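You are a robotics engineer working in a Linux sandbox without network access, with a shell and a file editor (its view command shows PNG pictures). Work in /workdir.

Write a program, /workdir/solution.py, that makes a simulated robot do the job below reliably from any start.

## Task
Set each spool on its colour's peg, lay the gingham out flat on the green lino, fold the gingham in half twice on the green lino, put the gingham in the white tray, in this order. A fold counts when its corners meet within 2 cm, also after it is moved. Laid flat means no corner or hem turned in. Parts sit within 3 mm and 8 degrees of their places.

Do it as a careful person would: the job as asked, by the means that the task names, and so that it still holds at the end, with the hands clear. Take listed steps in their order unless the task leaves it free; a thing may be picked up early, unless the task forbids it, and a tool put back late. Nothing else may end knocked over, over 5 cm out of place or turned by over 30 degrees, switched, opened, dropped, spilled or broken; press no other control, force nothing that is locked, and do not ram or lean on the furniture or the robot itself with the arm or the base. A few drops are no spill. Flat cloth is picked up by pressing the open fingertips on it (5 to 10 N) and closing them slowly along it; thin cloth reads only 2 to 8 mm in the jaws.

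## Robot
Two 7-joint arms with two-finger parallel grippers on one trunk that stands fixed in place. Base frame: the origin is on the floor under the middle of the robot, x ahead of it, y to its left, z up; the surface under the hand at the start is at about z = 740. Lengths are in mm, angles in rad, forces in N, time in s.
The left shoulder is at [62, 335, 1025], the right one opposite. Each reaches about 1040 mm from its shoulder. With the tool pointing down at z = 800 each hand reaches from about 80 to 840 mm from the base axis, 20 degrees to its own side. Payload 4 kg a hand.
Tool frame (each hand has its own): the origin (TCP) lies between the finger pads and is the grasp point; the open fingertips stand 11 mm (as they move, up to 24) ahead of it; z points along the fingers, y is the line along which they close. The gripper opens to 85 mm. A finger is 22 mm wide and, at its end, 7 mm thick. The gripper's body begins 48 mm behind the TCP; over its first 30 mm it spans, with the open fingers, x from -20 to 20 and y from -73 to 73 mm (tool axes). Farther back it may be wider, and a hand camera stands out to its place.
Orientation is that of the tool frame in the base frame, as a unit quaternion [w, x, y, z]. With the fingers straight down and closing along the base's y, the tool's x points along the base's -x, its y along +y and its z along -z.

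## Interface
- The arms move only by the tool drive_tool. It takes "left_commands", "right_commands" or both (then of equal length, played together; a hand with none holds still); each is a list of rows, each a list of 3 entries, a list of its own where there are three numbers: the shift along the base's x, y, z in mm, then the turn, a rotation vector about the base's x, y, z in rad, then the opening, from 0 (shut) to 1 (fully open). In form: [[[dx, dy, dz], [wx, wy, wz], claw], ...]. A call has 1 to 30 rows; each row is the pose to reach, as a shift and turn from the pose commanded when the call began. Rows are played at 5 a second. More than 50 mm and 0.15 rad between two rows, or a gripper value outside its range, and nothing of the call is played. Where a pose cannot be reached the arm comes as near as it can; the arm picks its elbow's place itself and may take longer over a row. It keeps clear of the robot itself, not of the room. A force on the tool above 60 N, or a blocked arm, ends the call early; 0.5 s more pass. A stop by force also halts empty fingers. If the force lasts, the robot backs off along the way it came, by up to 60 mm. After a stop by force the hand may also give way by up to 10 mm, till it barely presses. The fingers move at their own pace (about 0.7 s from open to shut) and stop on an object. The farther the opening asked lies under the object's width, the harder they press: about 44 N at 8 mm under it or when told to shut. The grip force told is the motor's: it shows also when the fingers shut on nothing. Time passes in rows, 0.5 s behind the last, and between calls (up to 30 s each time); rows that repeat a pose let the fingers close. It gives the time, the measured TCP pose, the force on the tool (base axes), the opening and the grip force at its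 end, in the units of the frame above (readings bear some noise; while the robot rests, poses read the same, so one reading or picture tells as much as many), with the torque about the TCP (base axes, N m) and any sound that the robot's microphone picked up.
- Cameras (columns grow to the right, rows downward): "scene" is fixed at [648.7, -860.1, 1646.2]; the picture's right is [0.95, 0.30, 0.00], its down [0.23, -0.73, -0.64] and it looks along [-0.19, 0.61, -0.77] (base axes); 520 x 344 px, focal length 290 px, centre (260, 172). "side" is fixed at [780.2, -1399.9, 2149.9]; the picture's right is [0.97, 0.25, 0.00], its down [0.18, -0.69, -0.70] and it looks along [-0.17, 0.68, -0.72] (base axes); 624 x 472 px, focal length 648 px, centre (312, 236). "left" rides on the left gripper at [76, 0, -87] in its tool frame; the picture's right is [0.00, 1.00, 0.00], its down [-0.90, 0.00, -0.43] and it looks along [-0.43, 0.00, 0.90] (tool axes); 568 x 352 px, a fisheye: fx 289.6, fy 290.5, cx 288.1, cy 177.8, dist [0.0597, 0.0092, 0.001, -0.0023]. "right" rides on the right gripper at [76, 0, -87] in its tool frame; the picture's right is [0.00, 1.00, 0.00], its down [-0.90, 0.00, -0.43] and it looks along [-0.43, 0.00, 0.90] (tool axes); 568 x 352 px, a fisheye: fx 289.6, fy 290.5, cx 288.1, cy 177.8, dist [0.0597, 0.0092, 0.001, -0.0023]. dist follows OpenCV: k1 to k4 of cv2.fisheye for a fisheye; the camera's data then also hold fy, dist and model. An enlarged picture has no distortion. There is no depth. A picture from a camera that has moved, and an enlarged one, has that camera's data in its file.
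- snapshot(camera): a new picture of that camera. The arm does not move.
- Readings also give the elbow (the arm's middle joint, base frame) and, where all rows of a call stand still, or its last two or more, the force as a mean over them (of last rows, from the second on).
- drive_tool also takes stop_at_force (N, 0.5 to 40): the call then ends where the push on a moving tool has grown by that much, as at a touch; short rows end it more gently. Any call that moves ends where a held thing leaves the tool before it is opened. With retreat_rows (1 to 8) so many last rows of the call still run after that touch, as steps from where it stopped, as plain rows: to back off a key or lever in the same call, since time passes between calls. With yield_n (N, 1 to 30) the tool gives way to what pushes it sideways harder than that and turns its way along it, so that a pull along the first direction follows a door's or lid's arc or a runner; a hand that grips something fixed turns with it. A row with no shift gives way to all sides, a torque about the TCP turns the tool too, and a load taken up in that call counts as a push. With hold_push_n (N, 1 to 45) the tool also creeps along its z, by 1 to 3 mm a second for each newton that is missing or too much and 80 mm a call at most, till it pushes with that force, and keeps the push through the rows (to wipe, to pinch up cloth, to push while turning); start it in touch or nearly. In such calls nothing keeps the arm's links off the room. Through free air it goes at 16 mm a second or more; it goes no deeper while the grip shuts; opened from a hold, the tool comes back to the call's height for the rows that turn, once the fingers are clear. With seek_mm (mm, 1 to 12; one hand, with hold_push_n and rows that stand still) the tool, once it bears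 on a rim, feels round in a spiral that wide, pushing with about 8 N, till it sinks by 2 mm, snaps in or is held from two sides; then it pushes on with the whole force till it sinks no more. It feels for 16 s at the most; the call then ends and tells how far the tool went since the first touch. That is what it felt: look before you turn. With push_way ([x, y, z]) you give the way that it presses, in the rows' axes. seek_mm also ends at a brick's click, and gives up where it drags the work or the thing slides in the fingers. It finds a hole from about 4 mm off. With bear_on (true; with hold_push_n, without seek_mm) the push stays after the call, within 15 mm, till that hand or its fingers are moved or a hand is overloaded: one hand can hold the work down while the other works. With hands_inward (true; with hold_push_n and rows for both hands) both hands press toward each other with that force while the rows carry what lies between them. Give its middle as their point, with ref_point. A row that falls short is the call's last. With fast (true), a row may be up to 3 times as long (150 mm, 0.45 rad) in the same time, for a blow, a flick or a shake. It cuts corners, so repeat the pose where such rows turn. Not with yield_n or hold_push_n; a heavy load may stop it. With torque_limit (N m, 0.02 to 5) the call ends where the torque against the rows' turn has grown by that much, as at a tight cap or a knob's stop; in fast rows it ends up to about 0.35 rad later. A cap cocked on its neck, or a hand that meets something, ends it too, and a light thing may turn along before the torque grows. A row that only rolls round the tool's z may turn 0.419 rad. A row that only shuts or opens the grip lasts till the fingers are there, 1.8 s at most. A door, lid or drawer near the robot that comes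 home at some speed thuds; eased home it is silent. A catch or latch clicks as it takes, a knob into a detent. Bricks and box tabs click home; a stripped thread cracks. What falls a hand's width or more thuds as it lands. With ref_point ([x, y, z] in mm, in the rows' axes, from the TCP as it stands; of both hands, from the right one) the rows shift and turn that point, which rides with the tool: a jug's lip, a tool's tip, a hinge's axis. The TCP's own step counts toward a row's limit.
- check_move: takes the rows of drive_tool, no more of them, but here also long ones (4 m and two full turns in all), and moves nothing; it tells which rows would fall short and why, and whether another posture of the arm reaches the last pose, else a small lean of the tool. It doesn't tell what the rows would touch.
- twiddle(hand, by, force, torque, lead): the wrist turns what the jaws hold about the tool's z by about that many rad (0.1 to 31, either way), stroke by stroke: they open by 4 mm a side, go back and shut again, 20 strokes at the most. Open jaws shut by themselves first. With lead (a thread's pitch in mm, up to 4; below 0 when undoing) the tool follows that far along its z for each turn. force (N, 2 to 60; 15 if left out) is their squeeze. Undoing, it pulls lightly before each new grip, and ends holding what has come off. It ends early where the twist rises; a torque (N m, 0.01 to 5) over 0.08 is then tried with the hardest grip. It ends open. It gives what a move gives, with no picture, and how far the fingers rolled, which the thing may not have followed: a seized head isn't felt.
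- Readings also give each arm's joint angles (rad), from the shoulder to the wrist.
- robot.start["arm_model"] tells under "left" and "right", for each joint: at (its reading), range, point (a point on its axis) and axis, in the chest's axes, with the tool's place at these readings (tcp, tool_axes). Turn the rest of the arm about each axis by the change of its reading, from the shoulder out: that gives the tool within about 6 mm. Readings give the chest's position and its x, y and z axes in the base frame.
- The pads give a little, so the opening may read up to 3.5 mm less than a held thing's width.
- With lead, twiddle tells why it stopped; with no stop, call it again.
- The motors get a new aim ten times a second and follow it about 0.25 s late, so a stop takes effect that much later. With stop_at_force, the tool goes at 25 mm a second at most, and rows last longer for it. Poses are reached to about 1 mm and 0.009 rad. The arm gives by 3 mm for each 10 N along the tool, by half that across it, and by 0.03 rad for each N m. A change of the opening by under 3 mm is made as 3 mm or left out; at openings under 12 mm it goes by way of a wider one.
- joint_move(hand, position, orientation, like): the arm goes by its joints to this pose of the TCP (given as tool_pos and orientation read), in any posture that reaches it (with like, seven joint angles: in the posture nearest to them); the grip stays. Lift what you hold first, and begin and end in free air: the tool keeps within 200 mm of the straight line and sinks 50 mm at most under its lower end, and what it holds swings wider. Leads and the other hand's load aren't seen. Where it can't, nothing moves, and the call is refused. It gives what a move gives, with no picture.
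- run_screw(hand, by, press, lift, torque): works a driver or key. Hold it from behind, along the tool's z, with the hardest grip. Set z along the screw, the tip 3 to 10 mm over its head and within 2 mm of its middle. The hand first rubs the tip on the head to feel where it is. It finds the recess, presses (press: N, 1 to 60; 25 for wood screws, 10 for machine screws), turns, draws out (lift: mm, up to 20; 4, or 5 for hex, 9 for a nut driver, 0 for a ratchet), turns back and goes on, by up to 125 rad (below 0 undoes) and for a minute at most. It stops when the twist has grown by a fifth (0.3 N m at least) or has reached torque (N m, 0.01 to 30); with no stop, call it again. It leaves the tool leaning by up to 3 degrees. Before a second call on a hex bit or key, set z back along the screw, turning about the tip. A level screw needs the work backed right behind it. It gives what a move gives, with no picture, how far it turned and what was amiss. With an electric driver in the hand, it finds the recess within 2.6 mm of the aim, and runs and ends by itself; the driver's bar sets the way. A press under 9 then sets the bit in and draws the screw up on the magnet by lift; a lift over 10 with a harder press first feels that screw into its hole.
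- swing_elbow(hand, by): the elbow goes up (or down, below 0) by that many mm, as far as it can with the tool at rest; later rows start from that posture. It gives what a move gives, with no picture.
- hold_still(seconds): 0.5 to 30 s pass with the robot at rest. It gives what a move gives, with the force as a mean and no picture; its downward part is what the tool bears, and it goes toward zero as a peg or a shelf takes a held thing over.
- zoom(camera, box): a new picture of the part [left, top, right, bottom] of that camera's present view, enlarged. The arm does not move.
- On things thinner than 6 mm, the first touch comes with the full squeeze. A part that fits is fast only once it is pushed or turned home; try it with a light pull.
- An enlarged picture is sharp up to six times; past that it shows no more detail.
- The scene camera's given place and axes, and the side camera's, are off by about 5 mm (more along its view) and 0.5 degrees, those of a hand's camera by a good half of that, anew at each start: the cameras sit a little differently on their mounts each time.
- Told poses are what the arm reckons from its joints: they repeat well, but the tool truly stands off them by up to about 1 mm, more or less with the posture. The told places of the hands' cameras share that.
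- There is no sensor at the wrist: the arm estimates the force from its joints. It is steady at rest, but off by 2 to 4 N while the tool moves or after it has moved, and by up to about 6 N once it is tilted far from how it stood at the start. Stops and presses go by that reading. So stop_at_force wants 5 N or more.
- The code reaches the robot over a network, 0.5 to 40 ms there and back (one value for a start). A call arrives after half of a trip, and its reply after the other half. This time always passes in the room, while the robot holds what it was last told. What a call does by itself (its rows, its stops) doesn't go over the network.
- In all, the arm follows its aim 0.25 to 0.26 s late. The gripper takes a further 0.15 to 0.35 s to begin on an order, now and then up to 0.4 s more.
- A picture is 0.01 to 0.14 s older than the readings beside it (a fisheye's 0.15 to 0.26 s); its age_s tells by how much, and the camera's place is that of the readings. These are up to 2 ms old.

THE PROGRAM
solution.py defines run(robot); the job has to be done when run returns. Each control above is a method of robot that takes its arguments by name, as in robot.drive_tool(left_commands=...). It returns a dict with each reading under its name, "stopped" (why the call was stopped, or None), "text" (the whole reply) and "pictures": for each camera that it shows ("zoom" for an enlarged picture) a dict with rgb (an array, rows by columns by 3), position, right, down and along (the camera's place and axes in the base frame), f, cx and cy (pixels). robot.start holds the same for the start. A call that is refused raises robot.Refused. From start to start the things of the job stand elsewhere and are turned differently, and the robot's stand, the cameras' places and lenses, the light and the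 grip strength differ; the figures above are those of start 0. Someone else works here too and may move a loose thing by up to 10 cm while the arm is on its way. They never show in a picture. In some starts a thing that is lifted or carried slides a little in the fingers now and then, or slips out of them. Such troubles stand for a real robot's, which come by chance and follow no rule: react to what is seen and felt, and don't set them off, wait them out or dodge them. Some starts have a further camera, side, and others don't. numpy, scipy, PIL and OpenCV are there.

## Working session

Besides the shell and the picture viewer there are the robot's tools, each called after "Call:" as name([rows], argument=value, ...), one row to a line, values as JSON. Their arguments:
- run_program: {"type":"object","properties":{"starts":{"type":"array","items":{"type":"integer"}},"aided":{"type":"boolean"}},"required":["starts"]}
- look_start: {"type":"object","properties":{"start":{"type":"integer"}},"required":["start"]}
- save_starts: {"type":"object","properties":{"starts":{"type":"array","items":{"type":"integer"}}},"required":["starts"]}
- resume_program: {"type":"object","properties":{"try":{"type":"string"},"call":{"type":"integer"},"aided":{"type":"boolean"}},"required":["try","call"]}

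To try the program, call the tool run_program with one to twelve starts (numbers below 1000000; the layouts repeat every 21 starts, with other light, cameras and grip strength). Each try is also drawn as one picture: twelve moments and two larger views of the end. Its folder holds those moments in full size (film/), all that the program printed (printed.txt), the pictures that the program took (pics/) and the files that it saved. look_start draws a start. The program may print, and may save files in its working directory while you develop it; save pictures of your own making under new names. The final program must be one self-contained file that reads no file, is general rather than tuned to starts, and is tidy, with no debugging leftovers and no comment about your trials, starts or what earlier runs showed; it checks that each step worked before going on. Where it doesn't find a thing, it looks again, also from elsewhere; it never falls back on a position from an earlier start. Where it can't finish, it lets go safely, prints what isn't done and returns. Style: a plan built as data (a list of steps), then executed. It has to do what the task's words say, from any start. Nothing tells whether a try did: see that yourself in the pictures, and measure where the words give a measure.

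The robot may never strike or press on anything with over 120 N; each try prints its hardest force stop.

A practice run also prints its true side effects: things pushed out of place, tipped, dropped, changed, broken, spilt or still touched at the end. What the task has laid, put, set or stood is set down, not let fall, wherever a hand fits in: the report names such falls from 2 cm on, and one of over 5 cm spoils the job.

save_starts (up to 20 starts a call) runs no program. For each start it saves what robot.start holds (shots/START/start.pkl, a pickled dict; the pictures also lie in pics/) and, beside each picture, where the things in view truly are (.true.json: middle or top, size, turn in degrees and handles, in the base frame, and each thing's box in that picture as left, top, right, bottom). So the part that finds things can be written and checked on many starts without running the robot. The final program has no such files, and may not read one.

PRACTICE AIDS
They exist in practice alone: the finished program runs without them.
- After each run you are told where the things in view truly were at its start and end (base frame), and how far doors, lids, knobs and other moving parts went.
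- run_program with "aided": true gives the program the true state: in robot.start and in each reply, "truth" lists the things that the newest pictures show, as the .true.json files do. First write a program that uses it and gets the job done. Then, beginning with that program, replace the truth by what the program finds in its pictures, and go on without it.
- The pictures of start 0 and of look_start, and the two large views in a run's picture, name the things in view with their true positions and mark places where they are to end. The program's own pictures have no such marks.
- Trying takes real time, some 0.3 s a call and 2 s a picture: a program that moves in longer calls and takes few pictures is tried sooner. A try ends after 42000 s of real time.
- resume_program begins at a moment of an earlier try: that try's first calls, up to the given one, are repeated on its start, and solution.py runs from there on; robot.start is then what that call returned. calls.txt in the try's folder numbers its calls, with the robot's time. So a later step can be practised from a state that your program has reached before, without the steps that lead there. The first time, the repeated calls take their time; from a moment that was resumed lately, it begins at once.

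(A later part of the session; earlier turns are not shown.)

```bash
cd /workdir && cat dev/see.py dev/log.py dev/clog.py dev/e13.py dev/tail.py dev/x.py
```

```text
# ---------------------------------------------------------------- pictures

TABLE = 740.0
CAMERA_TILT = 0.445
CAMERA_AXES = np.array([[0, 1, 0], [-0.9025, 0, -0.4306], [-0.4306, 0, 0.9025]])
ABOVE_FINGERS, WIDE, FINGERTIPS = (168, 0, 408, 240), (112, 0, 464, 352), (144, 64, 432, 352)


def lookup(image, pixels):
    """The image's values at these (column, row) places."""
    pixels = np.asarray(pixels, np.float32)
    grid = pixels.reshape(-1, pixels.shape[-2], 2)
    values = cv2.remap(image, grid, None, cv2.INTER_LINEAR, borderMode=cv2.BORDER_REPLICATE)
    return values.reshape(pixels.shape[:-1] + image.shape[2:])


def blur(image, sigma):
    return cv2.GaussianBlur(image.astype(np.float32), (0, 0), sigma)


def circle(count):
    angles = np.arange(count) * 2 * np.pi / count
    return np.stack([np.cos(angles), np.sin(angles)], -1)


def lattice(*ranges):
    return np.stack(np.meshgrid(*ranges, indexing="ij"), -1).reshape(-1, len(ranges))


class Picture:
    """An enlarged picture of a hand's camera, which truly sits off its told place by offset."""

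    def __init__(self, shot, offset=(0, 0, 0)):
        self.rgb = np.asarray(shot["rgb"], np.float32)
        self.axes = np.array([shot["right"], shot["down"], shot["along"]])
        self.eye = np.array(shot["position"]) + np.array(offset) @ self.axes
        self.f, self.centre = shot["f"], np.array([shot["cx"], shot["cy"]])

    def sample(self, points):
        """The colours at these points, and whether each shows in the picture clear of the fingers."""
        seen_from = (points - self.eye) @ self.axes.T
        slopes = seen_from[..., :2] / np.maximum(seen_from[..., 2:], 1)
        pixels = slopes * self.f + self.centre
        inside = np.all((pixels > 1) & (pixels < len(self.rgb) - 2), -1)
        clear = (slopes[..., 1] < 0.11) | ((abs(slopes[..., 0]) < 0.27) & (slopes[..., 1] < 0.55))
        return lookup(self.rgb, pixels), inside & clear

    def onto(self, point, z):
        """Where the line of sight through this point crosses the height z."""
        ray = point - self.eye
        return (self.eye + ray * (z - self.eye[2]) / ray[2])[:2]


def camera_offset(picture):
    """How far a hand's camera sits off its told place (its own axes), from the outline of the open pads."""
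    half, tip, face = 11.3, 9.7, 42.6
    edge = [((x, face, tip), (0, 0, 1)) for x in np.linspace(-7, 7, 8)]
    edge += [((-half, face, z), (-1, 0, 0)) for z in np.linspace(tip - 24, tip - 4, 8)]
    edge += [((half, face + y, tip), (0.3, 0, 0.3)) for y in np.linspace(0.5, 2.5, 6)]
    points, outward = np.concatenate([edge, np.array(edge) * [1, -1, 1]]).transpose(1, 0, 2)
    light = np.log(blur(picture.rgb[..., 1], 1.5) + 10)

    def light_at(places, offsets):
        seen = ((places - CAMERA_AT) @ CAMERA_AXES.T)[None] - offsets[:, None]
        return lookup(light, seen[..., :2] / seen[..., 2:] * picture.f + picture.centre)

    best = np.zeros(3)
    for span, count, step in ((9, 29, 2.5), (1.5, 13, 1.2), (0.5, 11, 1.0)):
        offsets = best + lattice(*[np.linspace(-span, span, count)] * 3)
        contrast = light_at(points + step * outward, offsets) - light_at(points - step * outward, offsets)
        best = offsets[np.clip(contrast, -0.2, 0.6).mean(1).argmax()]
    return best


class Map:
    """Pictures laid onto a level plane; each place shows the picture that was taken nearest to it."""

    def __init__(self, pictures, z, middle, half, grain=1.0):
        self.z, self.grain, self.origin = z, grain, np.array(middle[:2], float) - half
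        xs, ys = (self.origin[i] + np.arange(0, 2 * np.broadcast_to(half, 2)[i], grain) for i in (0, 1))
        self.xy = np.stack(np.meshgrid(xs, ys), -1)
        points = np.dstack([self.xy, np.full(self.xy.shape[:2], z)])
        self.rgb, best = np.zeros(points.shape, np.float32), np.full(points.shape[:2], np.inf)
        for picture in pictures:
            rgb, seen = picture.sample(points)
            far = np.linalg.norm(points - picture.eye, axis=-1)
            better = seen & (far < best)
            self.rgb[better], best[better] = rgb[better], far[better]
        self.seen = np.isfinite(best)
        self.rgb = blur(self.rgb, 0.7) + 1
        self.hue, self.saturation, self.light = cv2.split(cv2.cvtColor(self.rgb, cv2.COLOR_RGB2HSV))
        greenish = self.seen & self.hued(75, 190, 0.08) & (self.saturation < 0.55) & (self.light > 40)
        self.lino_rgb = np.median(self.rgb[greenish], 0) if greenish.mean() > 0.01 else np.array([110, 145, 120])
        tint = np.log(self.rgb / self.lino_rgb)
        self.warmth, self.shade = tint[..., 0] - tint[..., 1], np.exp(tint[..., 1])
        self.lino = self.seen & self.hued(65, 195, 0.05) & (self.warmth < 0.11) & (self.shade > 0.3)

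    def hued(self, low, high, saturation):
        return ((self.hue - low) % 360 < (high - low) % 360) & (self.saturation > saturation)

    def colour(self, name):
        """Where the map shows this colour of thread or disc."""
        return self.seen & {
            "red": self.hued(335, 14, 0.35),
            "green": self.hued(95, 165, 0.3) & (self.warmth < -0.17),
            "blue": self.hued(200, 250, 0.35),
            "yellow": self.hued(39, 72, 0.4),
            "black": (self.saturation < 0.25) & (self.shade < 0.72) & (self.warmth > 0.08),
        }[name]

    def at(self, image, xy):
        xy = np.asarray(xy, float)
        return lookup(image.astype(np.float32), (np.atleast_2d(xy) - self.origin) / self.grain).reshape(
            xy.shape[:-1] + image.shape[2:])

    def distance(self, mask):
        """How far each place is from the mask."""
        return np.minimum(cv2.distanceTransform((~mask).astype(np.uint8), cv2.DIST_L2, 5), 1e4) * self.grain

    def grown(self, mask, by):
        return self.distance(mask) <= by if by > 0 else self.distance(~mask) > -by

    def box(self, middle, way, half_length, half_width):
        offset = self.xy - middle
        return (abs(offset @ way) <= half_length) & (abs(offset @ across(way)) <= half_width)

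    def spot(self, middle, radius):
        return np.linalg.norm(self.xy - middle, axis=-1) <= radius

    def outlines(self, mask):
        """The outline of each patch in the mask, the largest first."""
        found, _ = cv2.findContours(mask.astype(np.uint8), cv2.RETR_EXTERNAL, cv2.CHAIN_APPROX_NONE)
        return [self.origin + c[:, 0] * self.grain for c in sorted(found, key=cv2.contourArea, reverse=True)]

    def filled(self, outline):
        mask = np.zeros(self.seen.shape, np.uint8)
        cv2.fillPoly(mask, [np.round((outline - self.origin) / self.grain).astype(np.int32)], 1)
        return mask > 0

    def gingham(self):
        """Where the map shows cloth with orange and pale checks."""
        warm = self.seen & (self.warmth > 0.11) & (self.shade > 0.35)
        orange = warm & self.hued(8, 36, 0.2) & (self.saturation > blur(self.saturation, 9 / self.grain) + 0.12)
        pale = warm & (self.shade > 0.9) & (self.saturation < blur(self.saturation, 9 / self.grain) - 0.08)
        checked = np.minimum(blur(orange, 12 / self.grain), blur(pale, 12 / self.grain)) > 0.07
        core = self.grown(self.grown(checked & warm, -14), 14)
        return np.any([self.filled(outline) for outline in self.outlines(warm & self.grown(core, 14))] + [core], 0)


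def area(outline):
    return cv2.contourArea(outline.astype(np.float32))


def hull(outline):
    return cv2.convexHull(outline.astype(np.float32))[:, 0].astype(float)


def centroid(outline):
    moments = cv2.moments(outline.astype(np.float32))
    return np.array([moments["m10"], moments["m01"]]) / max(moments["m00"], 1e-6)


# ---------------------------------------------------------------- finding pegs and spools

COLOURS = ("red", "green", "blue", "yellow", "black")
THREAD_TINTS = {"red": (0.85, -0.2), "green": (-0.42, -0.5), "blue": (-0.28, 0.42), "yellow": (0.27, -0.95),
                "black": (0.03, -0.12)}
SPOOL_RADIUS, SPOOL_LENGTH, THREAD_RADIUS, THREAD_LENGTH = 15.0, 42.0, 13.0, 35.0
BOARD_TOP, STAND_TOP, PEG_TOP, PEG_PITCH, DISC_RADIUS = TABLE + 8, TABLE + 26, TABLE + 56, 60.0, 21.3


def find_disc(picture, near):
    """The middle of the disc that lies about there, whatever its colour; None if there is none."""
    view = Map([picture], STAND_TOP, near, 50, 0.5)
    lab = cv2.cvtColor(view.rgb / 256, cv2.COLOR_RGB2Lab) * np.float32([0.4, 1, 1])
    best = np.array(near, float)
    for span, step, gap in ((20, 1.0, 1.8), (1.2, 0.2, 0.8)):
        middles = best + lattice(*[np.arange(-span, span + 0.1, step)] * 2)
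        inner, outer = (view.at(lab, middles[:, None] + (DISC_RADIUS + r) * circle(48)) for r in (-gap, gap))
        edge = np.linalg.norm(inner - outer, axis=-1)
        index = np.minimum(edge, 12 if step == 1 else 40).mean(1).argmax()
        best = middles[index]
    return best if np.median(edge[index]) > 4 else None


def find_discs(view):
    """The coloured discs that lie bare, each as its colour and middle."""
    discs = []
    for name in COLOURS[:-1]:
        for outline in view.outlines(view.grown(view.colour(name), 1.5))[:6]:
            middle, radius = cv2.minEnclosingCircle(outline.astype(np.float32))
            if abs(radius - DISC_RADIUS - 1) < 4.5 and area(hull(outline)) > 0.72 * np.pi * radius ** 2:
                discs.append((name, np.array(middle)))
    return discs


def find_pegs(view, holes=()):
    """The row of pegs from near to far, each as its disc's colour (None under a spool) and place; or None."""
    marks, black = [(None, hole) for hole in holes] + find_discs(view), view.colour("black")
    best, least = None, 0.25
    for (_, a), (_, b) in itertools.permutations(marks, 2):
        if abs(norm(b - a) - PEG_PITCH) > 5 or b[0] < a[0]:
            continue
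        for first in range(len(COLOURS) - 1):
            slots = a + np.outer(np.arange(len(COLOURS)) - first, PEG_PITCH * unit(b - a))
            hits = [next((mark for mark in marks if norm(mark[1] - slot) < 10), None) for slot in slots]
            seen = [i for i, hit in enumerate(hits) if hit]
            if len(seen) < len(COLOURS) - 1:
                continue
            pitch, start = np.polyfit(seen, [hits[i][1] for i in seen], 1)
            row = [(hit[0] if hit else "black", start + i * pitch) for i, hit in enumerate(hits)]
            fit = min([1.0] + [view.at(black, p + 17 * circle(24)).mean() - view.at(black, p + 26 * circle(24)).mean()
                               for name, p in row if name == "black"])
            if fit > least:
                best, least = row, fit
    return best


class Spool:
    """A standing spool's top, or a lying spool's middle and axis."""

    def __init__(self, xy, axis=None):
        self.xy, self.axis = np.array(xy, float), axis

    def footprint(self, view, margin=0.0):
        if self.axis is None:
            return view.spot(self.xy, SPOOL_RADIUS + margin)
        return view.box(self.xy, self.axis, SPOOL_LENGTH / 2 + margin, SPOOL_RADIUS + margin)


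def find_holes(view):
    """Dark holes with bright wood all round them."""
    light = blur(view.rgb[..., 0], 1.0 / view.grain)
    ring = [view.xy + 9 * way for way in circle(12)]
    dimmest = np.min([view.at(light, xy) for xy in ring], 0)
    wooden = np.all([view.at(view.seen & (view.warmth > 0.08), xy) > 0.5 for xy in ring], 0)
    holes = []
    for outline in view.outlines(wooden & (light < 0.62 * dimmest) & (dimmest > 0.75 * view.lino_rgb[0])):
        middle = outline.mean(0)
        depth = np.clip(0.75 * view.at(dimmest, middle) - light, 0, None) * view.spot(middle, 6.5)
        spread = np.linalg.eigvalsh(np.cov(view.xy[depth > 0].T)) if (depth > 0).sum() > 8 else [0, 1]
        if 18 < (depth > 0).sum() * view.grain ** 2 < 95 and spread[0] > 0.4 * spread[1]:
            holes.append((view.xy * depth[..., None]).sum((0, 1)) / depth.sum())
    return holes


def find_lying(view):
    """Spools on their sides: a block of thread between two wooden flanges."""
    along, wide = THREAD_LENGTH / 2, THREAD_RADIUS
    body = lattice(np.linspace(2 - along, along - 2, 7), np.linspace(2 - wide, wide - 2, 5))
    flanges = lattice([-along - 2, along + 2], np.linspace(-wide + 2, wide - 2, 7))
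    sides = lattice(np.linspace(4 - along, along - 4, 7), [-wide - 2.5, wide + 2.5])
    trials = lattice(np.arange(-5, 5.1), np.arange(-5, 5.1), np.radians(np.arange(0, 180, 3)))
    cos, sin = np.cos(trials[:, 2:]), np.sin(trials[:, 2:])
    spools = []
    for name in COLOURS:
        thread = view.colour(name)
        wood = (view.warmth > 0.13) & (view.shade > 0.6) & ~thread & view.seen
        thread_blur, wood_blur = blur(thread, 1 / view.grain), blur(wood, 1 / view.grain)
        for outline in view.outlines(view.grown(view.grown(thread, -3), 3)):
            if not 400 < area(outline) < 1350:
                continue

            def shares(image, points):
                turned = np.stack([cos * points[:, 0] - sin * points[:, 1], sin * points[:, 0] + cos * points[:, 1]], -1)
                return view.at(image, centroid(outline) + trials[:, None, :2] + turned)

            inside = shares(thread_blur, body).mean(1)
            ends = shares(wood_blur, flanges).reshape(len(trials), 2, -1).mean(2)
            beside = shares(thread_blur + 0.3 * wood_blur, sides).mean(1)
            best = (2 * inside + ends.mean(1) - beside).argmax()
            if inside[best] > 0.6 and ends[best].min() > 0.45:
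                spools.append(Spool(centroid(outline) + trials[best, :2], toward(trials[best, 2])))
    return spools


def thread_colour(picture, foot):
    """The colour of the thread on a spool that stands with its foot there."""
    facing = heading(picture.eye - foot)
    points = [foot + at(THREAD_RADIUS * toward(facing + turn), rise)
              for turn, rise in lattice(np.linspace(-0.5, 0.5, 7), np.linspace(9, 27, 9))]
    red, green, blue = np.log(np.median(picture.sample(np.array(points))[0], 0) + 1)
    print("thread", round(red - green, 2), round(blue - green, 2))
    return min(THREAD_TINTS, key=lambda name: norm(np.array([red - green, blue - green]) - THREAD_TINTS[name]))

import time, pickle
np.set_printoptions(precision=1,suppress=True,linewidth=170)
TRUTH={}; LIMIT=[1e9]
class Spy:
    def __init__(self,robot): self.r=robot; self.start=robot.start; self.Refused=robot.Refused; self.n=0; self.keep(robot.start)
    def keep(self,r):
        for t in r.get('truth') or []: TRUTH[t['name']]=t
        if 'clock' in r: TRUTH['clock']=r['clock']
        return r
    def __getattr__(self,k):
        f=getattr(self.r,k)
        def g(**kw):
            if TRUTH.get('clock',0)>LIMIT[0]: raise SystemExit
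            self.n+=1; TRUTH['call']=self.n; return self.keep(f(**kw))
        return g
def stamp(): return f"[{TRUTH.get('call',0)} t{TRUTH.get('clock',0):.0f}]"
def note(S,spool,grasp,room):
    T=[(norm(np.array(t['centre'][:2])-spool.xy),n,t) for n,t in TRUTH.items() if 'spool' in n]
    tr=''
    if T: _,n,t=min(T); tr=f"{n[:5]} T{t['tilt']} z{t['centre'][2]} err{spool.xy-t['centre'][:2]}"
    print(stamp(),'spool',spool.xy,None if spool.axis is None else round(np.degrees(heading(spool.axis))),tr,grasp.use,'yaw',round(grasp.pose.yaw,2),'lean',grasp.lean,'w',grasp.width,'room',round(room,1))
_move=Arms.move
def _m(self,paths,**kw):
    ok=_move(self,paths,**kw)
    if not ok and not ('stop_at_force' in kw and self.last['stopped'] and 'as much as' in self.last['stopped']):
        print(stamp(),'  NOT OK',{h:(np.round(p[-1].p),round(p[-1].yaw,2),np.round(p[-1].lean,2),np.round(self.pose(h).p),round(self.pose(h).yaw,2),self.last[h+'_joint angles']) for h,p in paths.items()},str(self.last['stopped'])[:160],[l[:200] for l in self.last['text'].split('\n') if not l.startswith(('left_','right_','chest','clock')) and 'joints allow' not in l][:2])
    return ok
Arms.move=_m

def gtruth():
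    g=TRUTH.get('gingham')
    return (np.round(g['own_corners']).astype(int).tolist(),g['lies_open']) if g else None
SHOWN=[0]; CUR={}
def show(view,outline,corners,tag=''):
    im=np.ascontiguousarray(view.rgb[:,:,::-1].clip(0,255).astype(np.uint8)); px=lambda p:tuple(np.round((np.array(p[:2])-view.origin)/view.grain).astype(int).tolist())
    cv2.polylines(im,[np.round((outline-view.origin)/view.grain).astype(np.int32)],True,(255,0,0),1)
    g=gtruth()
    for t in g[0] if g else []: cv2.circle(im,px(t),6,(255,0,255),2)
    im=np.ascontiguousarray(im[::-1])
    for c in corners:
        if c.quality>0.04:
            x,y=px(c.xy-24*unit(c.hems[0].along+c.hems[1].along)); cv2.putText(im,'%d'%(100*c.quality),(x-12,len(im)-y+6),0,0.75,(0,255,255),2)
    SHOWN[0]+=1; big=len(im)>280
    cv2.imwrite(f"{'v' if big else 'c'}{TRUTH.get('call',0):03d}.jpg",im)
    print(stamp(),'see' if big else ' close',[(np.round(c.xy).astype(int).tolist(),round(float(c.quality),2))+((round(min(norm(c.xy-t[:2]) for t in g[0])),) if g else ()) for c in corners[:4 if big else 1] if c.quality>0.04],g[1] if g and big else '')
def state(tag):
    r=CUR['B'].arms.last; i=lambda v:np.round(v).astype(int).tolist()
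    print(stamp(),tag,*[f"{h[0]}{i(r[h+'_tool_pos'])} w{r[h+'_gripper_width']}" for h in HANDS if CUR['B'].arms.asked[h]<30],*(gtruth() or ()))
FINE=[0]
def ENOUGH(): return FINE[0]>=0
def begin(robot,limit):
    LIMIT[0]=limit; B=CUR['B']=Bench(Spy(robot)); return B
import os
def run(robot):
    global FROM_SIDE,PINCH_WIDTH,INWARD_DRAG,SMOOTH,ENOUGH
    k=int(os.getcwd().split('start')[-1])%4
    FROM_SIDE,PINCH_WIDTH,INWARD_DRAG,SMOOTH=[(45,40,24,True),(45,40,0,False),(34,32,14,True),(45,40,0,True)][k]
    over_table.__defaults__=(PINCH_WIDTH,)
    so=Cloth.smooth_out
    def s2(self,*a): FINE[0]+=1; return so(self,*a)
    Cloth.smooth_out=s2; ENOUGH=lambda:FINE[0]>=3
    t=time.time(); B=begin(robot,330); B.go_home(); print('variant',k,[B.arms.last[h+'_joint angles'] for h in HANDS]); B.survey(); B.calibrate(); print(stamp(),B.offsets)
    C=Cloth(B); sq=C.lay_flat(); print(stamp(),'FLAT',sq.corners,time.time()-t)

import builtins as _b, traceback as _tb
_log=open('log.txt','w')
def print(*a,**k):
    k.pop('flush',None); _b.print(*a,file=_log,flush=True,**k)
_run=run
def run(robot):
    try: _run(robot)
    except SystemExit: print('ABORT')
    except Exception: print(_tb.format_exc()); _b.print('EXC')
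import os
def TC(): return np.array(TRUTH['gingham']['own_corners'],float)
def start(robot):
    B=begin(robot,900); B.offsets={'left':np.array([1.5,-2.5,-.1]),'right':np.array([-.8,1.4,1.7])}
    C=Cloth(B); C.place=np.array([510.,-93]); return B,C,B.arms
PICS=[]
def peek(B,hands=HANDS,box=(204,130,372,298)):
    for h in hands:
        PICS.append(cv2.resize(B.robot.zoom(camera=h,box=list(box))['pictures']['zoom']['rgb'][:,:,::-1],(250,250),interpolation=cv2.INTER_AREA))
def dump(cols=6):
    P=PICS+[np.zeros_like(PICS[0])]*(-len(PICS)%cols)
    cv2.imwrite('peek.jpg',np.vstack([np.hstack(P[i:i+cols]) for i in range(0,len(P),cols)]))
def rel(A,T): return {h:np.round(T[i]-A.pose(h).p).tolist() for h,i in (('left',2),('right',3))}
```

```bash
cd /workdir && cat dev/spools.py dev/e12.py; python3 summ2.py
```

```text
# ---------------------------------------------------------------- the spools

TURNING_LEAN = 0.52


class Grasp:
    """A pose that takes a spool, the spool's middle then, and what can be done with that hold."""

    def __init__(self, hand, middle, yaw, lean, ahead, width, use, liking=0.0, axis_turn=0.0):
        self.lean, self.width, self.use, self.liking, self.axis_turn = lean, width, use, liking, axis_turn
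        pose = Pose(middle, easy_yaw(hand, middle, yaw, 2 * np.pi), lean * toward(yaw), width)
        self.pose = pose.shifted(-pose.axes @ ahead)
        self.in_hand = np.array(ahead, float)

    def holding(self, middle, yaw, lean=None):
        """The pose that brings the held spool's middle there."""
        pose = Pose(middle, yaw, (self.lean if lean is None else lean) * toward(yaw), 0)
        return pose.shifted(-pose.axes @ self.in_hand)


class Spools:
    """Sets the spools on their pegs with the hand that is nearer to the stand."""

    def __init__(self, bench):
        self.bench, self.arms, self.done = bench, bench.arms, set()
        self.hand, self.row, self.board = "left", None, None

    def look_for_pegs(self, xy):
        picture = self.bench.look(self.hand, xy, 380, np.pi / 2, WIDE)
        holes = find_holes(Map([picture], STAND_TOP + SPOOL_LENGTH, xy, 260))
        return find_pegs(Map([picture], STAND_TOP, xy, 300, 1.5), holes)

    def find_stand(self):
        """Finds the pegs and notes which of them bear a spool."""
        bench = self.bench
        rough = self.row or find_pegs(Map(bench.overview, STAND_TOP, (540, -85), np.array([400, 640]), 2.0))
        places = [(x, y) for y in (300, 100, -100) for x in (440, 640)]
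        for xy in ([rough[2][1]] if rough else []) + places:
            row = self.look_for_pegs(xy)
            if row and norm(row[2][1] - xy) > 40:
                row = self.look_for_pegs(row[2][1])
            names = [name for name, _ in self.row or row or []]
            if not row or set(names) != set(COLOURS):
                continue
            self.row = [(name, p) for name, (_, p) in zip(names, row)]
            self.done = {name for name, (bare, _) in zip(names, row) if not bare}
            self.pegs, self.stand, self.way = dict(self.row), row[2][1], unit(row[-1][1] - row[0][1])
            if self.board is None:
                view, beside = bench.table, np.array(list(self.pegs.values()))
                side = min((1, -1), key=lambda s: view.at(view.lino, beside + s * 75 * across(self.way)).mean())
                self.board = self.stand + side * 40 * across(self.way)
            return
        raise Trouble("the pegs are not in sight")

    def off_board(self, xy):
        """The shortest way from the board to this place."""
        axes = np.array([self.way, across(self.way)])
        local = axes @ (xy - self.board)
        return (local - np.clip(local, [-155, -80], [155, 80])) @ axes

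    def spools_in(self, picture, xy, half):
        tops, sides = (Map([picture], TABLE + z, xy, half) for z in (48, 19))
        lying = find_lying(sides)
        standing = [Spool(p) for p in find_holes(tops)
                    if all(norm(picture.onto(at(p, tops.z), sides.z) - s.xy) > 25 for s in lying)]
        barred = sides.box(self.stand, self.way, 152, 38) | sides.grown(sides.gingham(), -18)
        return [s for s in standing + lying if sides.at(barred, s.xy) < 0.5 and self.bench.on_lino(s.xy, 20)]

    def search(self):
        """Yields the loose spools, near the board first and then all over the lino."""
        front = unit(self.board - self.stand)
        places = [self.board + x * self.way + 45 * front for x in (-110, 110)]
        wider = [p for p in self.board + lattice(np.arange(-300, 601, 200), np.arange(-650, 201, 200))
                 if self.bench.on_lino(p, 40) and norm(p - SHOULDER[self.hand][:2]) < 780]
        for xy in places + sorted(wider, key=lambda p: norm(p - self.board)):
            found = self.spools_in(self.bench.look(self.hand, xy, 380), xy, 220)
            yield from sorted(found, key=lambda s: (s.axis is not None, norm(s.xy - xy)))

    def look_closely(self, xy):
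        """The spool that is now nearest to this place, seen from straight above, and the room around it."""
        for _ in range(3):
            picture = self.bench.look(self.hand, xy, 270)
            found = self.spools_in(picture, xy, 130)
            if not found:
                break
            spool = min(found, key=lambda s: norm(s.xy - xy))
            if norm(spool.xy - xy) > 25:
                xy = spool.xy
                continue
            view = Map([picture] + self.bench.overview, TABLE + 15, xy, 200)
            board = view.box(self.board, self.way, 155, 80)
            cloth = view.gingham()
            things = view.grown(view.grown(~view.lino & ~view.grown(board, 8) & ~view.grown(cloth, 5), -2), 2)
            things = (things | view.grown(cloth, -20)) & ~spool.footprint(view, 8) & self.bench.on_lino(view.xy, -12)
            others = [s.footprint(view) for s in found if s is not spool]
            row = view.box(self.stand, self.way, 135, 15)
            levels = {BOARD_TOP + 1: board, STAND_TOP + 1: view.box(self.stand, self.way, 148, 28),
                      BOARD_TOP + SPOOL_LENGTH + 2: np.any(others + [things], 0), STAND_TOP + SPOOL_LENGTH + 2: row}
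            return spool, view, {height: view.distance(mask) for height, mask in levels.items()}
        raise Trouble("a spool is no longer where it was seen")

    def grasps(self, spool):
        """The ways to take this spool."""
        off = self.off_board(spool.xy)
        floor = BOARD_TOP if norm(off) < 7 else TABLE
        if spool.axis is None:
            may_lean = 7 <= norm(off) < 40
            middle = at(spool.xy - may_lean * 5 * unit(off), floor + SPOOL_LENGTH / 2)
            for yaw, lean in lattice(np.arange(24) * np.pi / 12, (0.25, 0.42)):
                ahead = np.array([6 * np.sin(lean), 0, 8 + 6 * np.cos(lean)])
                liking = -8 * lean - may_lean * 12 * abs(unit(off) @ across(toward(yaw)))
                yield Grasp(self.hand, middle, yaw, lean, ahead, 44 + 4 * may_lean, "move" if may_lean else "peg", liking)
            return
        middle = at(spool.xy, floor + SPOOL_RADIUS)
        for yaw in heading(spool.axis) + np.array([0, np.pi]):
            yield Grasp(self.hand, middle, yaw, TURNING_LEAN, (0, 0, 15.5), 42, "stand", 6)
            for lean in (0, 0.25, -0.25):
                yield Grasp(self.hand, middle, yaw, lean, (0, 0, 13), 42, "lay", -4 * abs(lean), np.pi / 2)
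                yield Grasp(self.hand, middle, yaw + np.pi / 2, lean, (0, 0, 24), 54, "lay", -2 - 4 * abs(lean))

    def choose(self, spool, view, levels):
        """The best grasp and the room it has."""
        options = []
        for grasp in self.grasps(spool):
            twist = abs(grasp.pose.yaw - mid_yaw(self.hand, spool.xy))
            if twist < 2.5 and in_reach(self.hand, grasp.pose):
                room = clearance(view, levels, grasp.pose)
                options.append((2 * min(room, 7) + 0.05 * min(room, 30) + grasp.liking - 0.5 * twist, room, grasp))
        if not options:
            raise Trouble("a spool is out of reach")
        return max(options, key=lambda option: option[0])[:0:-1]

    def take(self, grasp):
        bench, hand = self.bench, self.hand
        back = -grasp.pose.axes[:, 2] if grasp.use == "stand" else UP
        bench.travel(hand, grasp.pose.shifted(42 * back))
        if not self.arms.go(hand, grasp.pose, stop_at_force=9) and norm(self.arms.pose(hand).p - grasp.pose.p) > 4:
            raise Trouble("the fingers met something")
        self.arms.grip({hand: 0})
        if not grasp.width - 23 < self.arms.opening(hand) < grasp.width - 5:
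            self.arms.grip({hand: grasp.width})
            raise Trouble("the fingers missed the spool")

    def carry(self, goal):
        self.bench.travel(self.hand, goal, STAND_TOP + SPOOL_LENGTH + 48)
        if self.arms.opening(self.hand) < 20:
            raise Trouble("the spool slipped out")

    def let_go(self, grasp, back=UP):
        self.arms.grip({self.hand: grasp.width + 4})
        self.bench.go(self.hand, self.arms.pose(self.hand).shifted(50 * back), step=25)

    def find_room(self, spool):
        """A place on the lino that is free just now and where the hand can lie low."""
        bench = self.bench

        def best(view):
            reach = np.linalg.norm(view.xy - SHOULDER[self.hand][:2], axis=-1)
            allowed = (reach > 535) & (reach < 610) & (view.xy[..., 0] > 400)
            return bench.free_place(view, spool.xy, allowed, spool.footprint(view, 20))

        place = best(bench.table)
        return best(Map([bench.look(self.hand, place, 380, box=WIDE)] + bench.overview, TABLE, place, 220, 2.0))

    def set_down(self, grasp, place):
        """Sets the held spool down, upright if the hold allows it."""
        bench, hand = self.bench, self.hand
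        floor = BOARD_TOP if norm(self.off_board(place)) < 7 else TABLE
        middle = at(place, floor + (SPOOL_RADIUS if grasp.use == "lay" else SPOOL_LENGTH / 2))
        yaw = mid_yaw(hand, place)
        if grasp.use == "stand":
            pose = grasp.holding(middle, yaw, TURNING_LEAN - np.pi / 2)
            self.carry(grasp.holding(middle + 90 * UP, yaw, 0))
            bench.go(hand, pose.shifted(70 * UP), pose.shifted(40 * UP), pose.shifted(16 * UP))
        else:
            pose = grasp.holding(middle, grasp.pose.yaw if grasp.use == "peg" else yaw + grasp.axis_turn)
            self.carry(pose.shifted(18 * UP))
        self.arms.go(hand, pose.shifted(-10 * UP), stop_at_force=6)
        self.let_go(grasp, unit(UP - pose.axes[:, 2]))

    def set_on_peg(self, grasp):
        """Names the held spool's colour and sets it on that peg; False if it is still in the hand."""
        bench, hand = self.bench, self.hand
        now = self.arms.pose(hand)
        bench.go(hand, within_reach(hand, now.but(p=at(now.p, CLEAR_Z))))
        picture, now = bench.picture(hand, FINGERTIPS), self.arms.pose(hand)
        colour = thread_colour(picture, now.p + now.axes @ grasp.in_hand - UP * SPOOL_LENGTH / 2)
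        if colour in self.done:
            return False
        yaw = easy_yaw(hand, self.pegs[colour], heading(self.way))
        self.carry(within_reach(hand, grasp.holding(at(self.pegs[colour], PEG_TOP + 52), yaw)))
        peg = find_disc(bench.picture(hand, FINGERTIPS), self.pegs[colour])
        print("peg", colour, peg, self.pegs[colour])
        if peg is None:
            return False
        seated = grasp.holding(at(peg, STAND_TOP + SPOOL_LENGTH / 2), yaw)
        bench.go(hand, seated.shifted(UP * (PEG_TOP - STAND_TOP + 12)), step=20)
        self.arms.go(hand, seated.shifted(-8 * UP), stop_at_force=7)
        if self.arms.pose(hand).p[2] > seated.p[2] + 16:
            self.arms.go(hand, *[self.arms.pose(hand)] * 3, hold_push_n=8, seek_mm=5, push_way=[0, 0, -1])
            print("sought")
        print("seated", self.arms.pose(hand).p - seated.p)
        if self.arms.pose(hand).p[2] > seated.p[2] + 16:
            return False
        self.let_go(grasp)
        self.done.add(colour)
        return True

    def handle(self, xy, fussy):
        """Works on the spool at this place till it is on its peg; False if it has too little room as yet."""
        place = None
        for _ in range(5):
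            spool, view, levels = self.look_closely(xy)
            grasp, room = self.choose(spool, view, levels)
            note(self, spool, grasp, room)
            if room < 2 and fussy:
                return False
            if grasp.use != "peg" and place is None:
                place, xy = self.find_room(spool), spool.xy
                continue
            self.take(grasp)
            if grasp.use != "peg":
                self.set_down(grasp, place)
                xy = place
            elif self.set_on_peg(grasp):
                return True
            else:
                self.set_down(grasp, spool.xy)
                self.find_stand()
                break
        raise Trouble("a spool would not go on its peg")

    def recover(self):
        """Sets down what the hand may still hold and lifts it clear."""
        hand = self.hand
        if self.arms.asked[hand] == 0 and self.arms.opening(hand) > 20:
            self.arms.go(hand, self.arms.pose(hand).shifted(-150 * UP), stop_at_force=6)
            self.arms.grip({hand: self.arms.opening(hand) + 16})
        self.arms.go(hand, within_reach(hand, self.arms.pose(hand).shifted(70 * UP)))

    def set_all(self):
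        self.find_stand()
        for _ in range(len(COLOURS) + 7):
            try:
                put_off = []
                for spool in itertools.islice(self.search(), len(COLOURS) - len(self.done)):
                    if self.handle(spool.xy, True):
                        break
                    put_off.append(spool)
                else:
                    if not put_off:
                        raise Trouble("no loose spool is in sight")
                    self.handle(put_off[0].xy, False)
            except Trouble as trouble:
                print(f"spools: {trouble}; looking again")
                self.recover()
            if len(self.done) == len(COLOURS):
                self.find_stand()
            if len(self.done) == len(COLOURS):
                return
        raise Trouble("not on their pegs: " + ", ".join(c for c in COLOURS if c not in self.done))
def run(robot):
    LIMIT[0]=400
    t=time.time(); B=Bench(Spy(robot)); B.survey(); B.calibrate(); print(stamp(),B.offsets)
    cv2.imwrite('table.png',B.table.rgb[::-1,:,::-1].astype(np.uint8))
    S=Spools(B); S.set_all(); print(stamp(),'DONE',time.time()-t)
    B.park('left')
 0 L[540 -85] tray[-108 -305]/10 g[183 332]  red(122,-79,769) gre(131,-17,769) blu(-109,-24,769) yel(-60,-48,769) bla(60,-48,769)
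 1 L[540 -35] tray[-115 -247]/-11 g[187 276]  red(0,-48,769) gre(129,-65,769) blu(-152,-62,769) yel(-58,-79,769) bla(60,-48,769)
 2 L[590 -35] tray[-116 -362]/7 g[205 335]  red(0,-48,769) gre(167,-93,765 T17/92) blu(-148,-71,769) yel(-60,-48,769) bla(60,-48,769)
 3 L[ 540 -135] tray[-137 -377]/-3 g[205 335]  red(24,-25,769) gre(150,-56,769) blu(85,-33,769) yel(-60,-48,769) bla(66,-77,769)
 4 L[490 -85] tray[-130 -347]/-8 g[185 277]  red(-14,-23,769) gre(72,-117,754 T90/-167) blu(137,-63,769) yel(-60,-48,769) bla(-153,-99,764 T19/125)
 5 L[ 490 -185] tray[ -73 -336]/2 g[205 335]  red(13,-29,769) gre(114,-32,769) blu(-150,-79,769) yel(-60,-48,769) bla(193,-115,754 T90/-175)
 6 L[540 -85] tray[ -99 -321]/6 g[189 288]  red(0,-48,769) gre(153,-127,754 T90/179) blu(-120,-48,769) yel(-69,-19,769) bla(60,-48,769)
 7 L[ 540 -135] tray[-103 -260]/-3 g[187 357]  red(-7,-56,769) gre(129,-116,754 T90/7) blu(-144,-50,769) yel(-85,-64,769) bla(60,-48,769)
 8 L[590 -85] tray[-114 -345]/17 g[188 320]  red(0,-48,769) gre(148,-24,769) blu(-120,-48,769) yel(-60,-48,769) bla(60,-48,769)
 9 L[540 -85] tray[-125 -311]/9 g[190 309]  red(4,-65,769) gre(150,-58,769) blu(-87,-116,754 T90/2) yel(-69,-31,769) bla(70,-53,769)
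10 L[540 -35] tray[ -94 -266]/-17 g[182 318]  red(34,-37,769) gre(135,-116,754 T90/9) blu(-147,-114,754 T90/176) yel(-130,-29,769) bla(-66,-27,769)
11 L[ 590 -185] tray[-145 -275]/-2 g[205 335]  red(113,-111,754 T90/-8) gre(181,-43,754 T90/95) blu(-35,-111,754 T90/175) yel(-36,-31,769) bla(31,-42,769)
12 L[540 -35] tray[ -99 -327]/18 g[205 335]  red(-154,-33,769) gre(140,-43,769) blu(-51,-42,769) yel(-117,-118,754 T90/172) bla(60,-48,769)
13 L[ 490 -135] tray[ -78 -342]/5 g[182 322]  red(-5,-113,754 T90/-171) gre(143,-25,769) blu(-120,-48,769) yel(-60,-48,769) bla(67,-121,754 T90/-11)
14 L[490 -35] tray[ -98 -331]/13 g[195 309]  red(64,-25,769) gre(150,-114,754 T90/16) blu(-68,-112,754 T90/174) yel(-60,-19,769) bla(36,-115,754 T90/-7)
15 L[540 -85] tray[-111 -334]/0 g[170 313]  red(-1,-21,769) gre(129,-32,769) blu(-120,-48,769) yel(-60,-48,769) bla(60,-48,769)
16 L[490 -35] tray[ -67 -374]/-1 g[173 291]  red(-8,-98,765 T18/-50) gre(107,-36,769) blu(-129,-104,754 T90/164) yel(-89,-27,769) bla(-95,-115,754 T90/172)
17 L[ 590 -185] tray[ -87 -299]/1 g[205 335]  red(-47,-108,754 T90/7) gre(110,-66,769) blu(-151,-67,769) yel(-57,-29,769) bla(202,-52,755 T90/85)
18 L[ 490 -135] tray[-105 -318]/-9 g[205 335]  red(4,-36,769) gre(173,-45,761) blu(-148,-55,769) yel(-60,-48,769) bla(109,-30,769)
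19 L[490  15] tray[-121 -368]/-4 g[184 344]  red(-1,-79,769) gre(148,-68,769) blu(-147,-21,769) yel(-60,-48,769) bla(79,-55,769)
20 L[540 -85] tray[ -79 -304]/-4 g[205 335]  red(-39,-118,754 T90/-7) gre(184,-80,754 T90/87) blu(-120,-48,769) yel(53,-98,761) bla(60,-48,769)
{'green lino', 'yellow painting t-shirt', 'white tray', 'red linen spool', 'yellow linen spool', 'fabric tray', 'thread board', 'green linen spool', 'thread stand', 'gingham', 'black linen spool', 'blue linen spool', 'binding leaflet'}
[]
0 [('scene', (344, 520), 289.9, None), ('right', (352, 568), 289.6, 'fisheye'), ('left', (352, 568), 289.6, 'fisheye'), ('side', (472, 624), 648.4, None)]
3 [('scene', (344, 520), 472.6, None), ('right', (352, 568), 289.6, 'fisheye'), ('left', (352, 568), 289.6, 'fisheye'), ('side', (472, 624), 643.1, None)]
6 [('scene', (344, 520), 415.7, None), ('right', (352, 568), 289.6, 'fisheye'), ('left', (352, 568), 289.6, 'fisheye'), ('side', (472, 624), 410.7, None)]
9 [('scene', (344, 520), 285.1, None), ('right', (352, 568), 289.6, 'fisheye'), ('left', (352, 568), 289.6, 'fisheye'), ('side', (472, 624), 568.9, None)]
12 [('scene', (344, 520), 277.8, None), ('right', (352, 568), 289.6, 'fisheye'), ('left', (352, 568), 289.6, 'fisheye'), ('side', (472, 624), 540.9, None)]
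15 [('scene', (344, 520), 472.6, None), ('right', (352, 568), 289.6, 'fisheye'), ('left', (352, 568), 289.6, 'fisheye'), ('side', (472, 624), 445.1, None)]
18 [('scene', (344, 520), 284.7, None), ('right', (352, 568), 289.6, 'fisheye'), ('left', (352, 568), 289.6, 'fisheye'), ('side', (472, 624), 648.4, None)]
21 [('scene', (344, 520), 290.6, None), ('right', (352, 568), 289.6, 'fisheye'), ('left', (352, 568), 289.6, 'fisheye'), ('side', (472, 624), 648.4, None)]
24 [('scene', (344, 520), 356.1, None), ('right', (352, 568), 289.6, 'fisheye'), ('left', (352, 568), 289.6, 'fisheye'), ('side', (472, 624), 378.1, None)]
27 [('scene', (344, 520), 383.2, None), ('right', (352, 568), 289.6, 'fisheye'), ('left', (352, 568), 289.6, 'fisheye'), ('side', (472, 624), 483.2, None)]
30 [('scene', (344, 520), 359.1, None), ('right', (352, 568), 289.6, 'fisheye'), ('left', (352, 568), 289.6, 'fisheye'), ('side', (472, 624), 383.0, None)]
33 [('scene', (344, 520), 354.5, None), ('right', (352, 568), 289.6, 'fisheye'), ('left', (352, 568), 289.6, 'fisheye'), ('side', (472, 624), 494.9, None)]
36 [('scene', (344, 520), 314.6, None), ('right', (352, 568), 289.6, 'fisheye'), ('left', (352, 568), 289.6, 'fisheye'), ('side', (472, 624), 648.4, None)]
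39 [('scene', (344, 520), 435.2, None), ('right', (352, 568), 289.6, 'fisheye'), ('left', (352, 568), 289.6, 'fisheye'), ('side', (472, 624), 648.4, None)]
```

Call:
run_program(starts=[8,5,18,3], aided=true)

```text
start 8: the program ran to its end; ended at 321 s after 155 calls; force stops 0; side effects: none; picture: runs/034_start8/film.png
truly, at the start (base frame, mm): red linen spool middle [493.0, 207.0, 769.0], turned -90.0 degrees; green linen spool middle [641.0, 231.0, 769.0], turned -14.0 degrees; blue linen spool middle [373.0, 207.0, 769.0], turned -90.0 degrees; yellow linen spool middle [433.0, 207.0, 769.0], turned -90.0 degrees; black linen spool middle [553.0, 207.0, 769.0], turned -90.0 degrees; gingham middle [778.0, 235.0, 759.0], its own corners [[781.0, 200.0, 742.0], [794.0, 108.0, 756.0], [798.0, 100.0, 763.0], [672.0, 289.0, 741.0]], 27% lying open; green lino top [590.0, -85.0, 740.0], turned -90.0 degrees; fabric tray top [476.0, -430.0, 744.0], turned -73.0 degrees; thread stand middle [493.0, 295.0, 772.0], turned -90.0 degrees; thread board middle [493.0, 255.0, 744.0], turned -90.0 degrees; white tray middle [476.0, -430.0, 755.0], turned -73.0 degrees; yellow painting t-shirt middle [766.0, -410.0, 775.0], its own corners (two of the hem, then the upper outer ends) [[847.0, -415.0, 742.0], [771.0, -433.0, 741.0], [750.0, -312.0, 741.0], [827.0, -483.0, 743.0]], the middle of its top edge [674.0, -357.0, 742.0], 17% lying open
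truly, at the end (base frame, mm): red linen spool middle [493.0, 207.0, 769.0], turned -90.0 degrees; green linen spool middle [672.0, 236.0, 754.0], turned -90.0 degrees; blue linen spool middle [373.0, 207.0, 769.0], turned -90.0 degrees; yellow linen spool middle [433.0, 207.0, 769.0], turned -90.0 degrees; black linen spool middle [553.0, 207.0, 769.0], turned -90.0 degrees; gingham middle [515.0, -48.0, 742.0], its own corners [[333.0, 134.0, 741.0], [327.0, -219.0, 745.0], [697.0, -231.0, 742.0], [700.0, 125.0, 743.0]], 98% lying open; green lino top [590.0, -85.0, 740.0], turned -90.0 degrees; fabric tray top [476.0, -430.0, 744.0], turned -73.0 degrees; thread board middle [493.0, 255.0, 744.0], turned -90.0 degrees; thread stand middle [493.0, 295.0, 772.0], turned -90.0 degrees; white tray middle [476.0, -430.0, 755.0], turned -73.0 degrees

start 5: the program ran to its end; ended at 331 s after 147 calls; force stops 0; side effects: none; picture: runs/034_start5/film.png
truly, at the start (base frame, mm): red linen spool middle [406.0, 126.0, 769.0], turned -19.0 degrees; green linen spool middle [507.0, 123.0, 769.0], turned -77.0 degrees; blue linen spool middle [243.0, 76.0, 769.0], turned -35.0 degrees; yellow linen spool middle [333.0, 107.0, 769.0], turned -90.0 degrees; black linen spool middle [586.0, 40.0, 754.0], turned -175.0 degrees; gingham middle [695.0, 150.0, 761.0], its own corners [[712.0, 120.0, 744.0], [730.0, 25.0, 754.0], [734.0, 46.0, 776.0], [627.0, 255.0, 741.0]], 24% lying open; green lino top [490.0, -185.0, 740.0], turned -90.0 degrees; fabric tray top [417.0, -521.0, 744.0], turned -88.0 degrees; thread stand middle [393.0, 195.0, 772.0], turned -90.0 degrees; thread board middle [393.0, 155.0, 744.0], turned -90.0 degrees
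truly, at the end (base frame, mm): red linen spool middle [406.0, 126.0, 769.0], turned -19.0 degrees; green linen spool middle [507.0, 123.0, 769.0], turned -77.0 degrees; blue linen spool middle [243.0, 76.0, 769.0], turned -35.0 degrees; yellow linen spool middle [333.0, 107.0, 769.0], turned -90.0 degrees; black linen spool middle [586.0, 40.0, 754.0], turned -175.0 degrees; gingham middle [506.0, -178.0, 745.0], its own corners [[347.0, -334.0, 741.0], [333.0, -37.0, 742.0], [684.0, -9.0, 742.0], [620.0, -321.0, 741.0]], 79% lying open; green lino top [490.0, -185.0, 740.0], turned -90.0 degrees; fabric tray top [417.0, -521.0, 744.0], turned -88.0 degrees; yellow painting t-shirt middle [666.0, -510.0, 775.0], its own corners (two of the hem, then the upper outer ends) [[747.0, -514.0, 742.0], [671.0, -533.0, 741.0], [650.0, -411.0, 741.0], [727.0, -583.0, 743.0]], the middle of its top edge [575.0, -457.0, 742.0], 17% lying open; white tray middle [417.0, -521.0, 755.0], turned -88.0 degrees; thread board middle [393.0, 155.0, 744.0], turned -90.0 degrees; thread stand middle [393.0, 195.0, 772.0], turned -90.0 degrees

start 18: the program ran to its end; ended at 310 s after 156 calls; force stops 0; side effects: none; picture: runs/034_start18/film.png
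truly, at the start (base frame, mm): red linen spool middle [397.0, 169.0, 769.0], turned 22.0 degrees; green linen spool middle [566.0, 160.0, 761.0], turned -68.0 degrees; blue linen spool middle [245.0, 150.0, 769.0], turned 123.0 degrees; yellow linen spool middle [333.0, 157.0, 769.0], turned -90.0 degrees; black linen spool middle [502.0, 175.0, 769.0], turned 176.0 degrees; gingham middle [695.0, 200.0, 761.0], its own corners [[712.0, 169.0, 744.0], [730.0, 75.0, 754.0], [734.0, 96.0, 776.0], [627.0, 305.0, 741.0]], 24% lying open; green lino top [490.0, -135.0, 740.0], turned -90.0 degrees; fabric tray top [385.0, -453.0, 744.0], turned -99.0 degrees; thread stand middle [393.0, 245.0, 772.0], turned -90.0 degrees; thread board middle [393.0, 205.0, 744.0], turned -90.0 degrees
truly, at the end (base frame, mm): red linen spool middle [397.0, 169.0, 769.0], turned 22.0 degrees; green linen spool middle [566.0, 160.0, 761.0], turned -68.0 degrees; blue linen spool middle [245.0, 150.0, 769.0], turned 123.0 degrees; yellow linen spool middle [333.0, 157.0, 769.0], turned -90.0 degrees; black linen spool middle [502.0, 175.0, 769.0], turned 176.0 degrees; gingham middle [505.0, -94.0, 742.0], its own corners [[319.0, -273.0, 741.0], [322.0, 84.0, 741.0], [692.0, 83.0, 741.0], [692.0, -270.0, 741.0]], 98% lying open; green lino top [490.0, -135.0, 740.0], turned -90.0 degrees; fabric tray top [385.0, -453.0, 744.0], turned -99.0 degrees; thread board middle [393.0, 205.0, 744.0], turned -90.0 degrees; thread stand middle [393.0, 245.0, 772.0], turned -90.0 degrees; yellow painting t-shirt middle [666.0, -460.0, 775.0], its own corners (two of the hem, then the upper outer ends) [[747.0, -465.0, 742.0], [671.0, -483.0, 741.0], [650.0, -362.0, 741.0], [727.0, -533.0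, 743.0]], the middle of its top edge [574.0, -407.0, 742.0], 17% lying open; white tray middle [385.0, -453.0, 755.0], turned -99.0 degrees

start 3: the program ran to its end; ended at 335 s after 141 calls; force stops 0; side effects: cover fabric is still touched; picture: runs/034_start3/film.png
truly, at the start (base frame, mm): red linen spool middle [467.0, 180.0, 769.0], turned -33.0 degrees; green linen spool middle [593.0, 149.0, 769.0], turned 59.0 degrees; blue linen spool middle [528.0, 172.0, 769.0], turned -179.0 degrees; yellow linen spool middle [383.0, 157.0, 769.0], turned -90.0 degrees; black linen spool middle [509.0, 128.0, 769.0], turned 93.0 degrees; gingham middle [745.0, 200.0, 761.0], its own corners [[762.0, 170.0, 744.0], [780.0, 75.0, 754.0], [784.0, 96.0, 776.0], [677.0, 305.0, 741.0]], 24% lying open; green lino top [540.0, -135.0, 740.0], turned -90.0 degrees; fabric tray top [403.0, -512.0, 744.0], turned -93.0 degrees; thread stand middle [443.0, 245.0, 772.0], turned -90.0 degrees; thread board middle [443.0, 205.0, 744.0], turned -90.0 degrees; yellow painting t-shirt middle [716.0, -460.0, 775.0], its own corners (two of the hem, then the upper outer ends) [[797.0, -464.0, 742.0], [721.0, -483.0, 741.0], [700.0, -361.0, 741.0], [777.0, -533.0, 743.0]], the middle of its top edge [625.0, -407.0, 742.0], 17% lying open
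truly, at the end (base frame, mm): red linen spool middle [467.0, 180.0, 769.0], turned -33.0 degrees; green linen spool middle [593.0, 149.0, 769.0], turned 59.0 degrees; blue linen spool middle [528.0, 172.0, 769.0], turned -179.0 degrees; yellow linen spool middle [383.0, 157.0, 769.0], turned -90.0 degrees; black linen spool middle [509.0, 128.0, 769.0], turned 93.0 degrees; gingham middle [496.0, -159.0, 753.0], its own corners [[407.0, -45.0, 741.0], [468.0, -135.0, 741.0], [696.0, -278.0, 756.0], [532.0, -112.0, 742.0]], 32% lying open; green lino top [540.0, -135.0, 740.0], turned -90.0 degrees; fabric tray top [403.0, -512.0, 744.0], turned -93.0 degrees; yellow painting t-shirt middle [716.0, -460.0, 775.0], its own corners (two of the hem, then the upper outer ends) [[797.0, -464.0, 742.0], [721.0, -483.0, 741.0], [700.0, -361.0, 741.0], [777.0, -533.0, 743.0]], the middle of its top edge [625.0, -407.0, 742.0], 17% lying open; thread board middle [443.0, 205.0, 744.0], turned -90.0 degrees; mailer leaflet middle [932.0, -370.0, 873.0], turned -90.0 degrees; thread stand middle [443.0, 245.0, 772.0], turned -90.0 degrees; white tray middle [403.0, -512.0, 755.0], turned -93.0 degrees; wing nut middle [707.0, -670.0, 751.0], turned -2.0 degrees; wing nut middle [642.0, -670.0, 751.0], turned 7.0 degrees; wing nut middle [577.0, -670.0, 751.0], turned -10.0 degrees
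```

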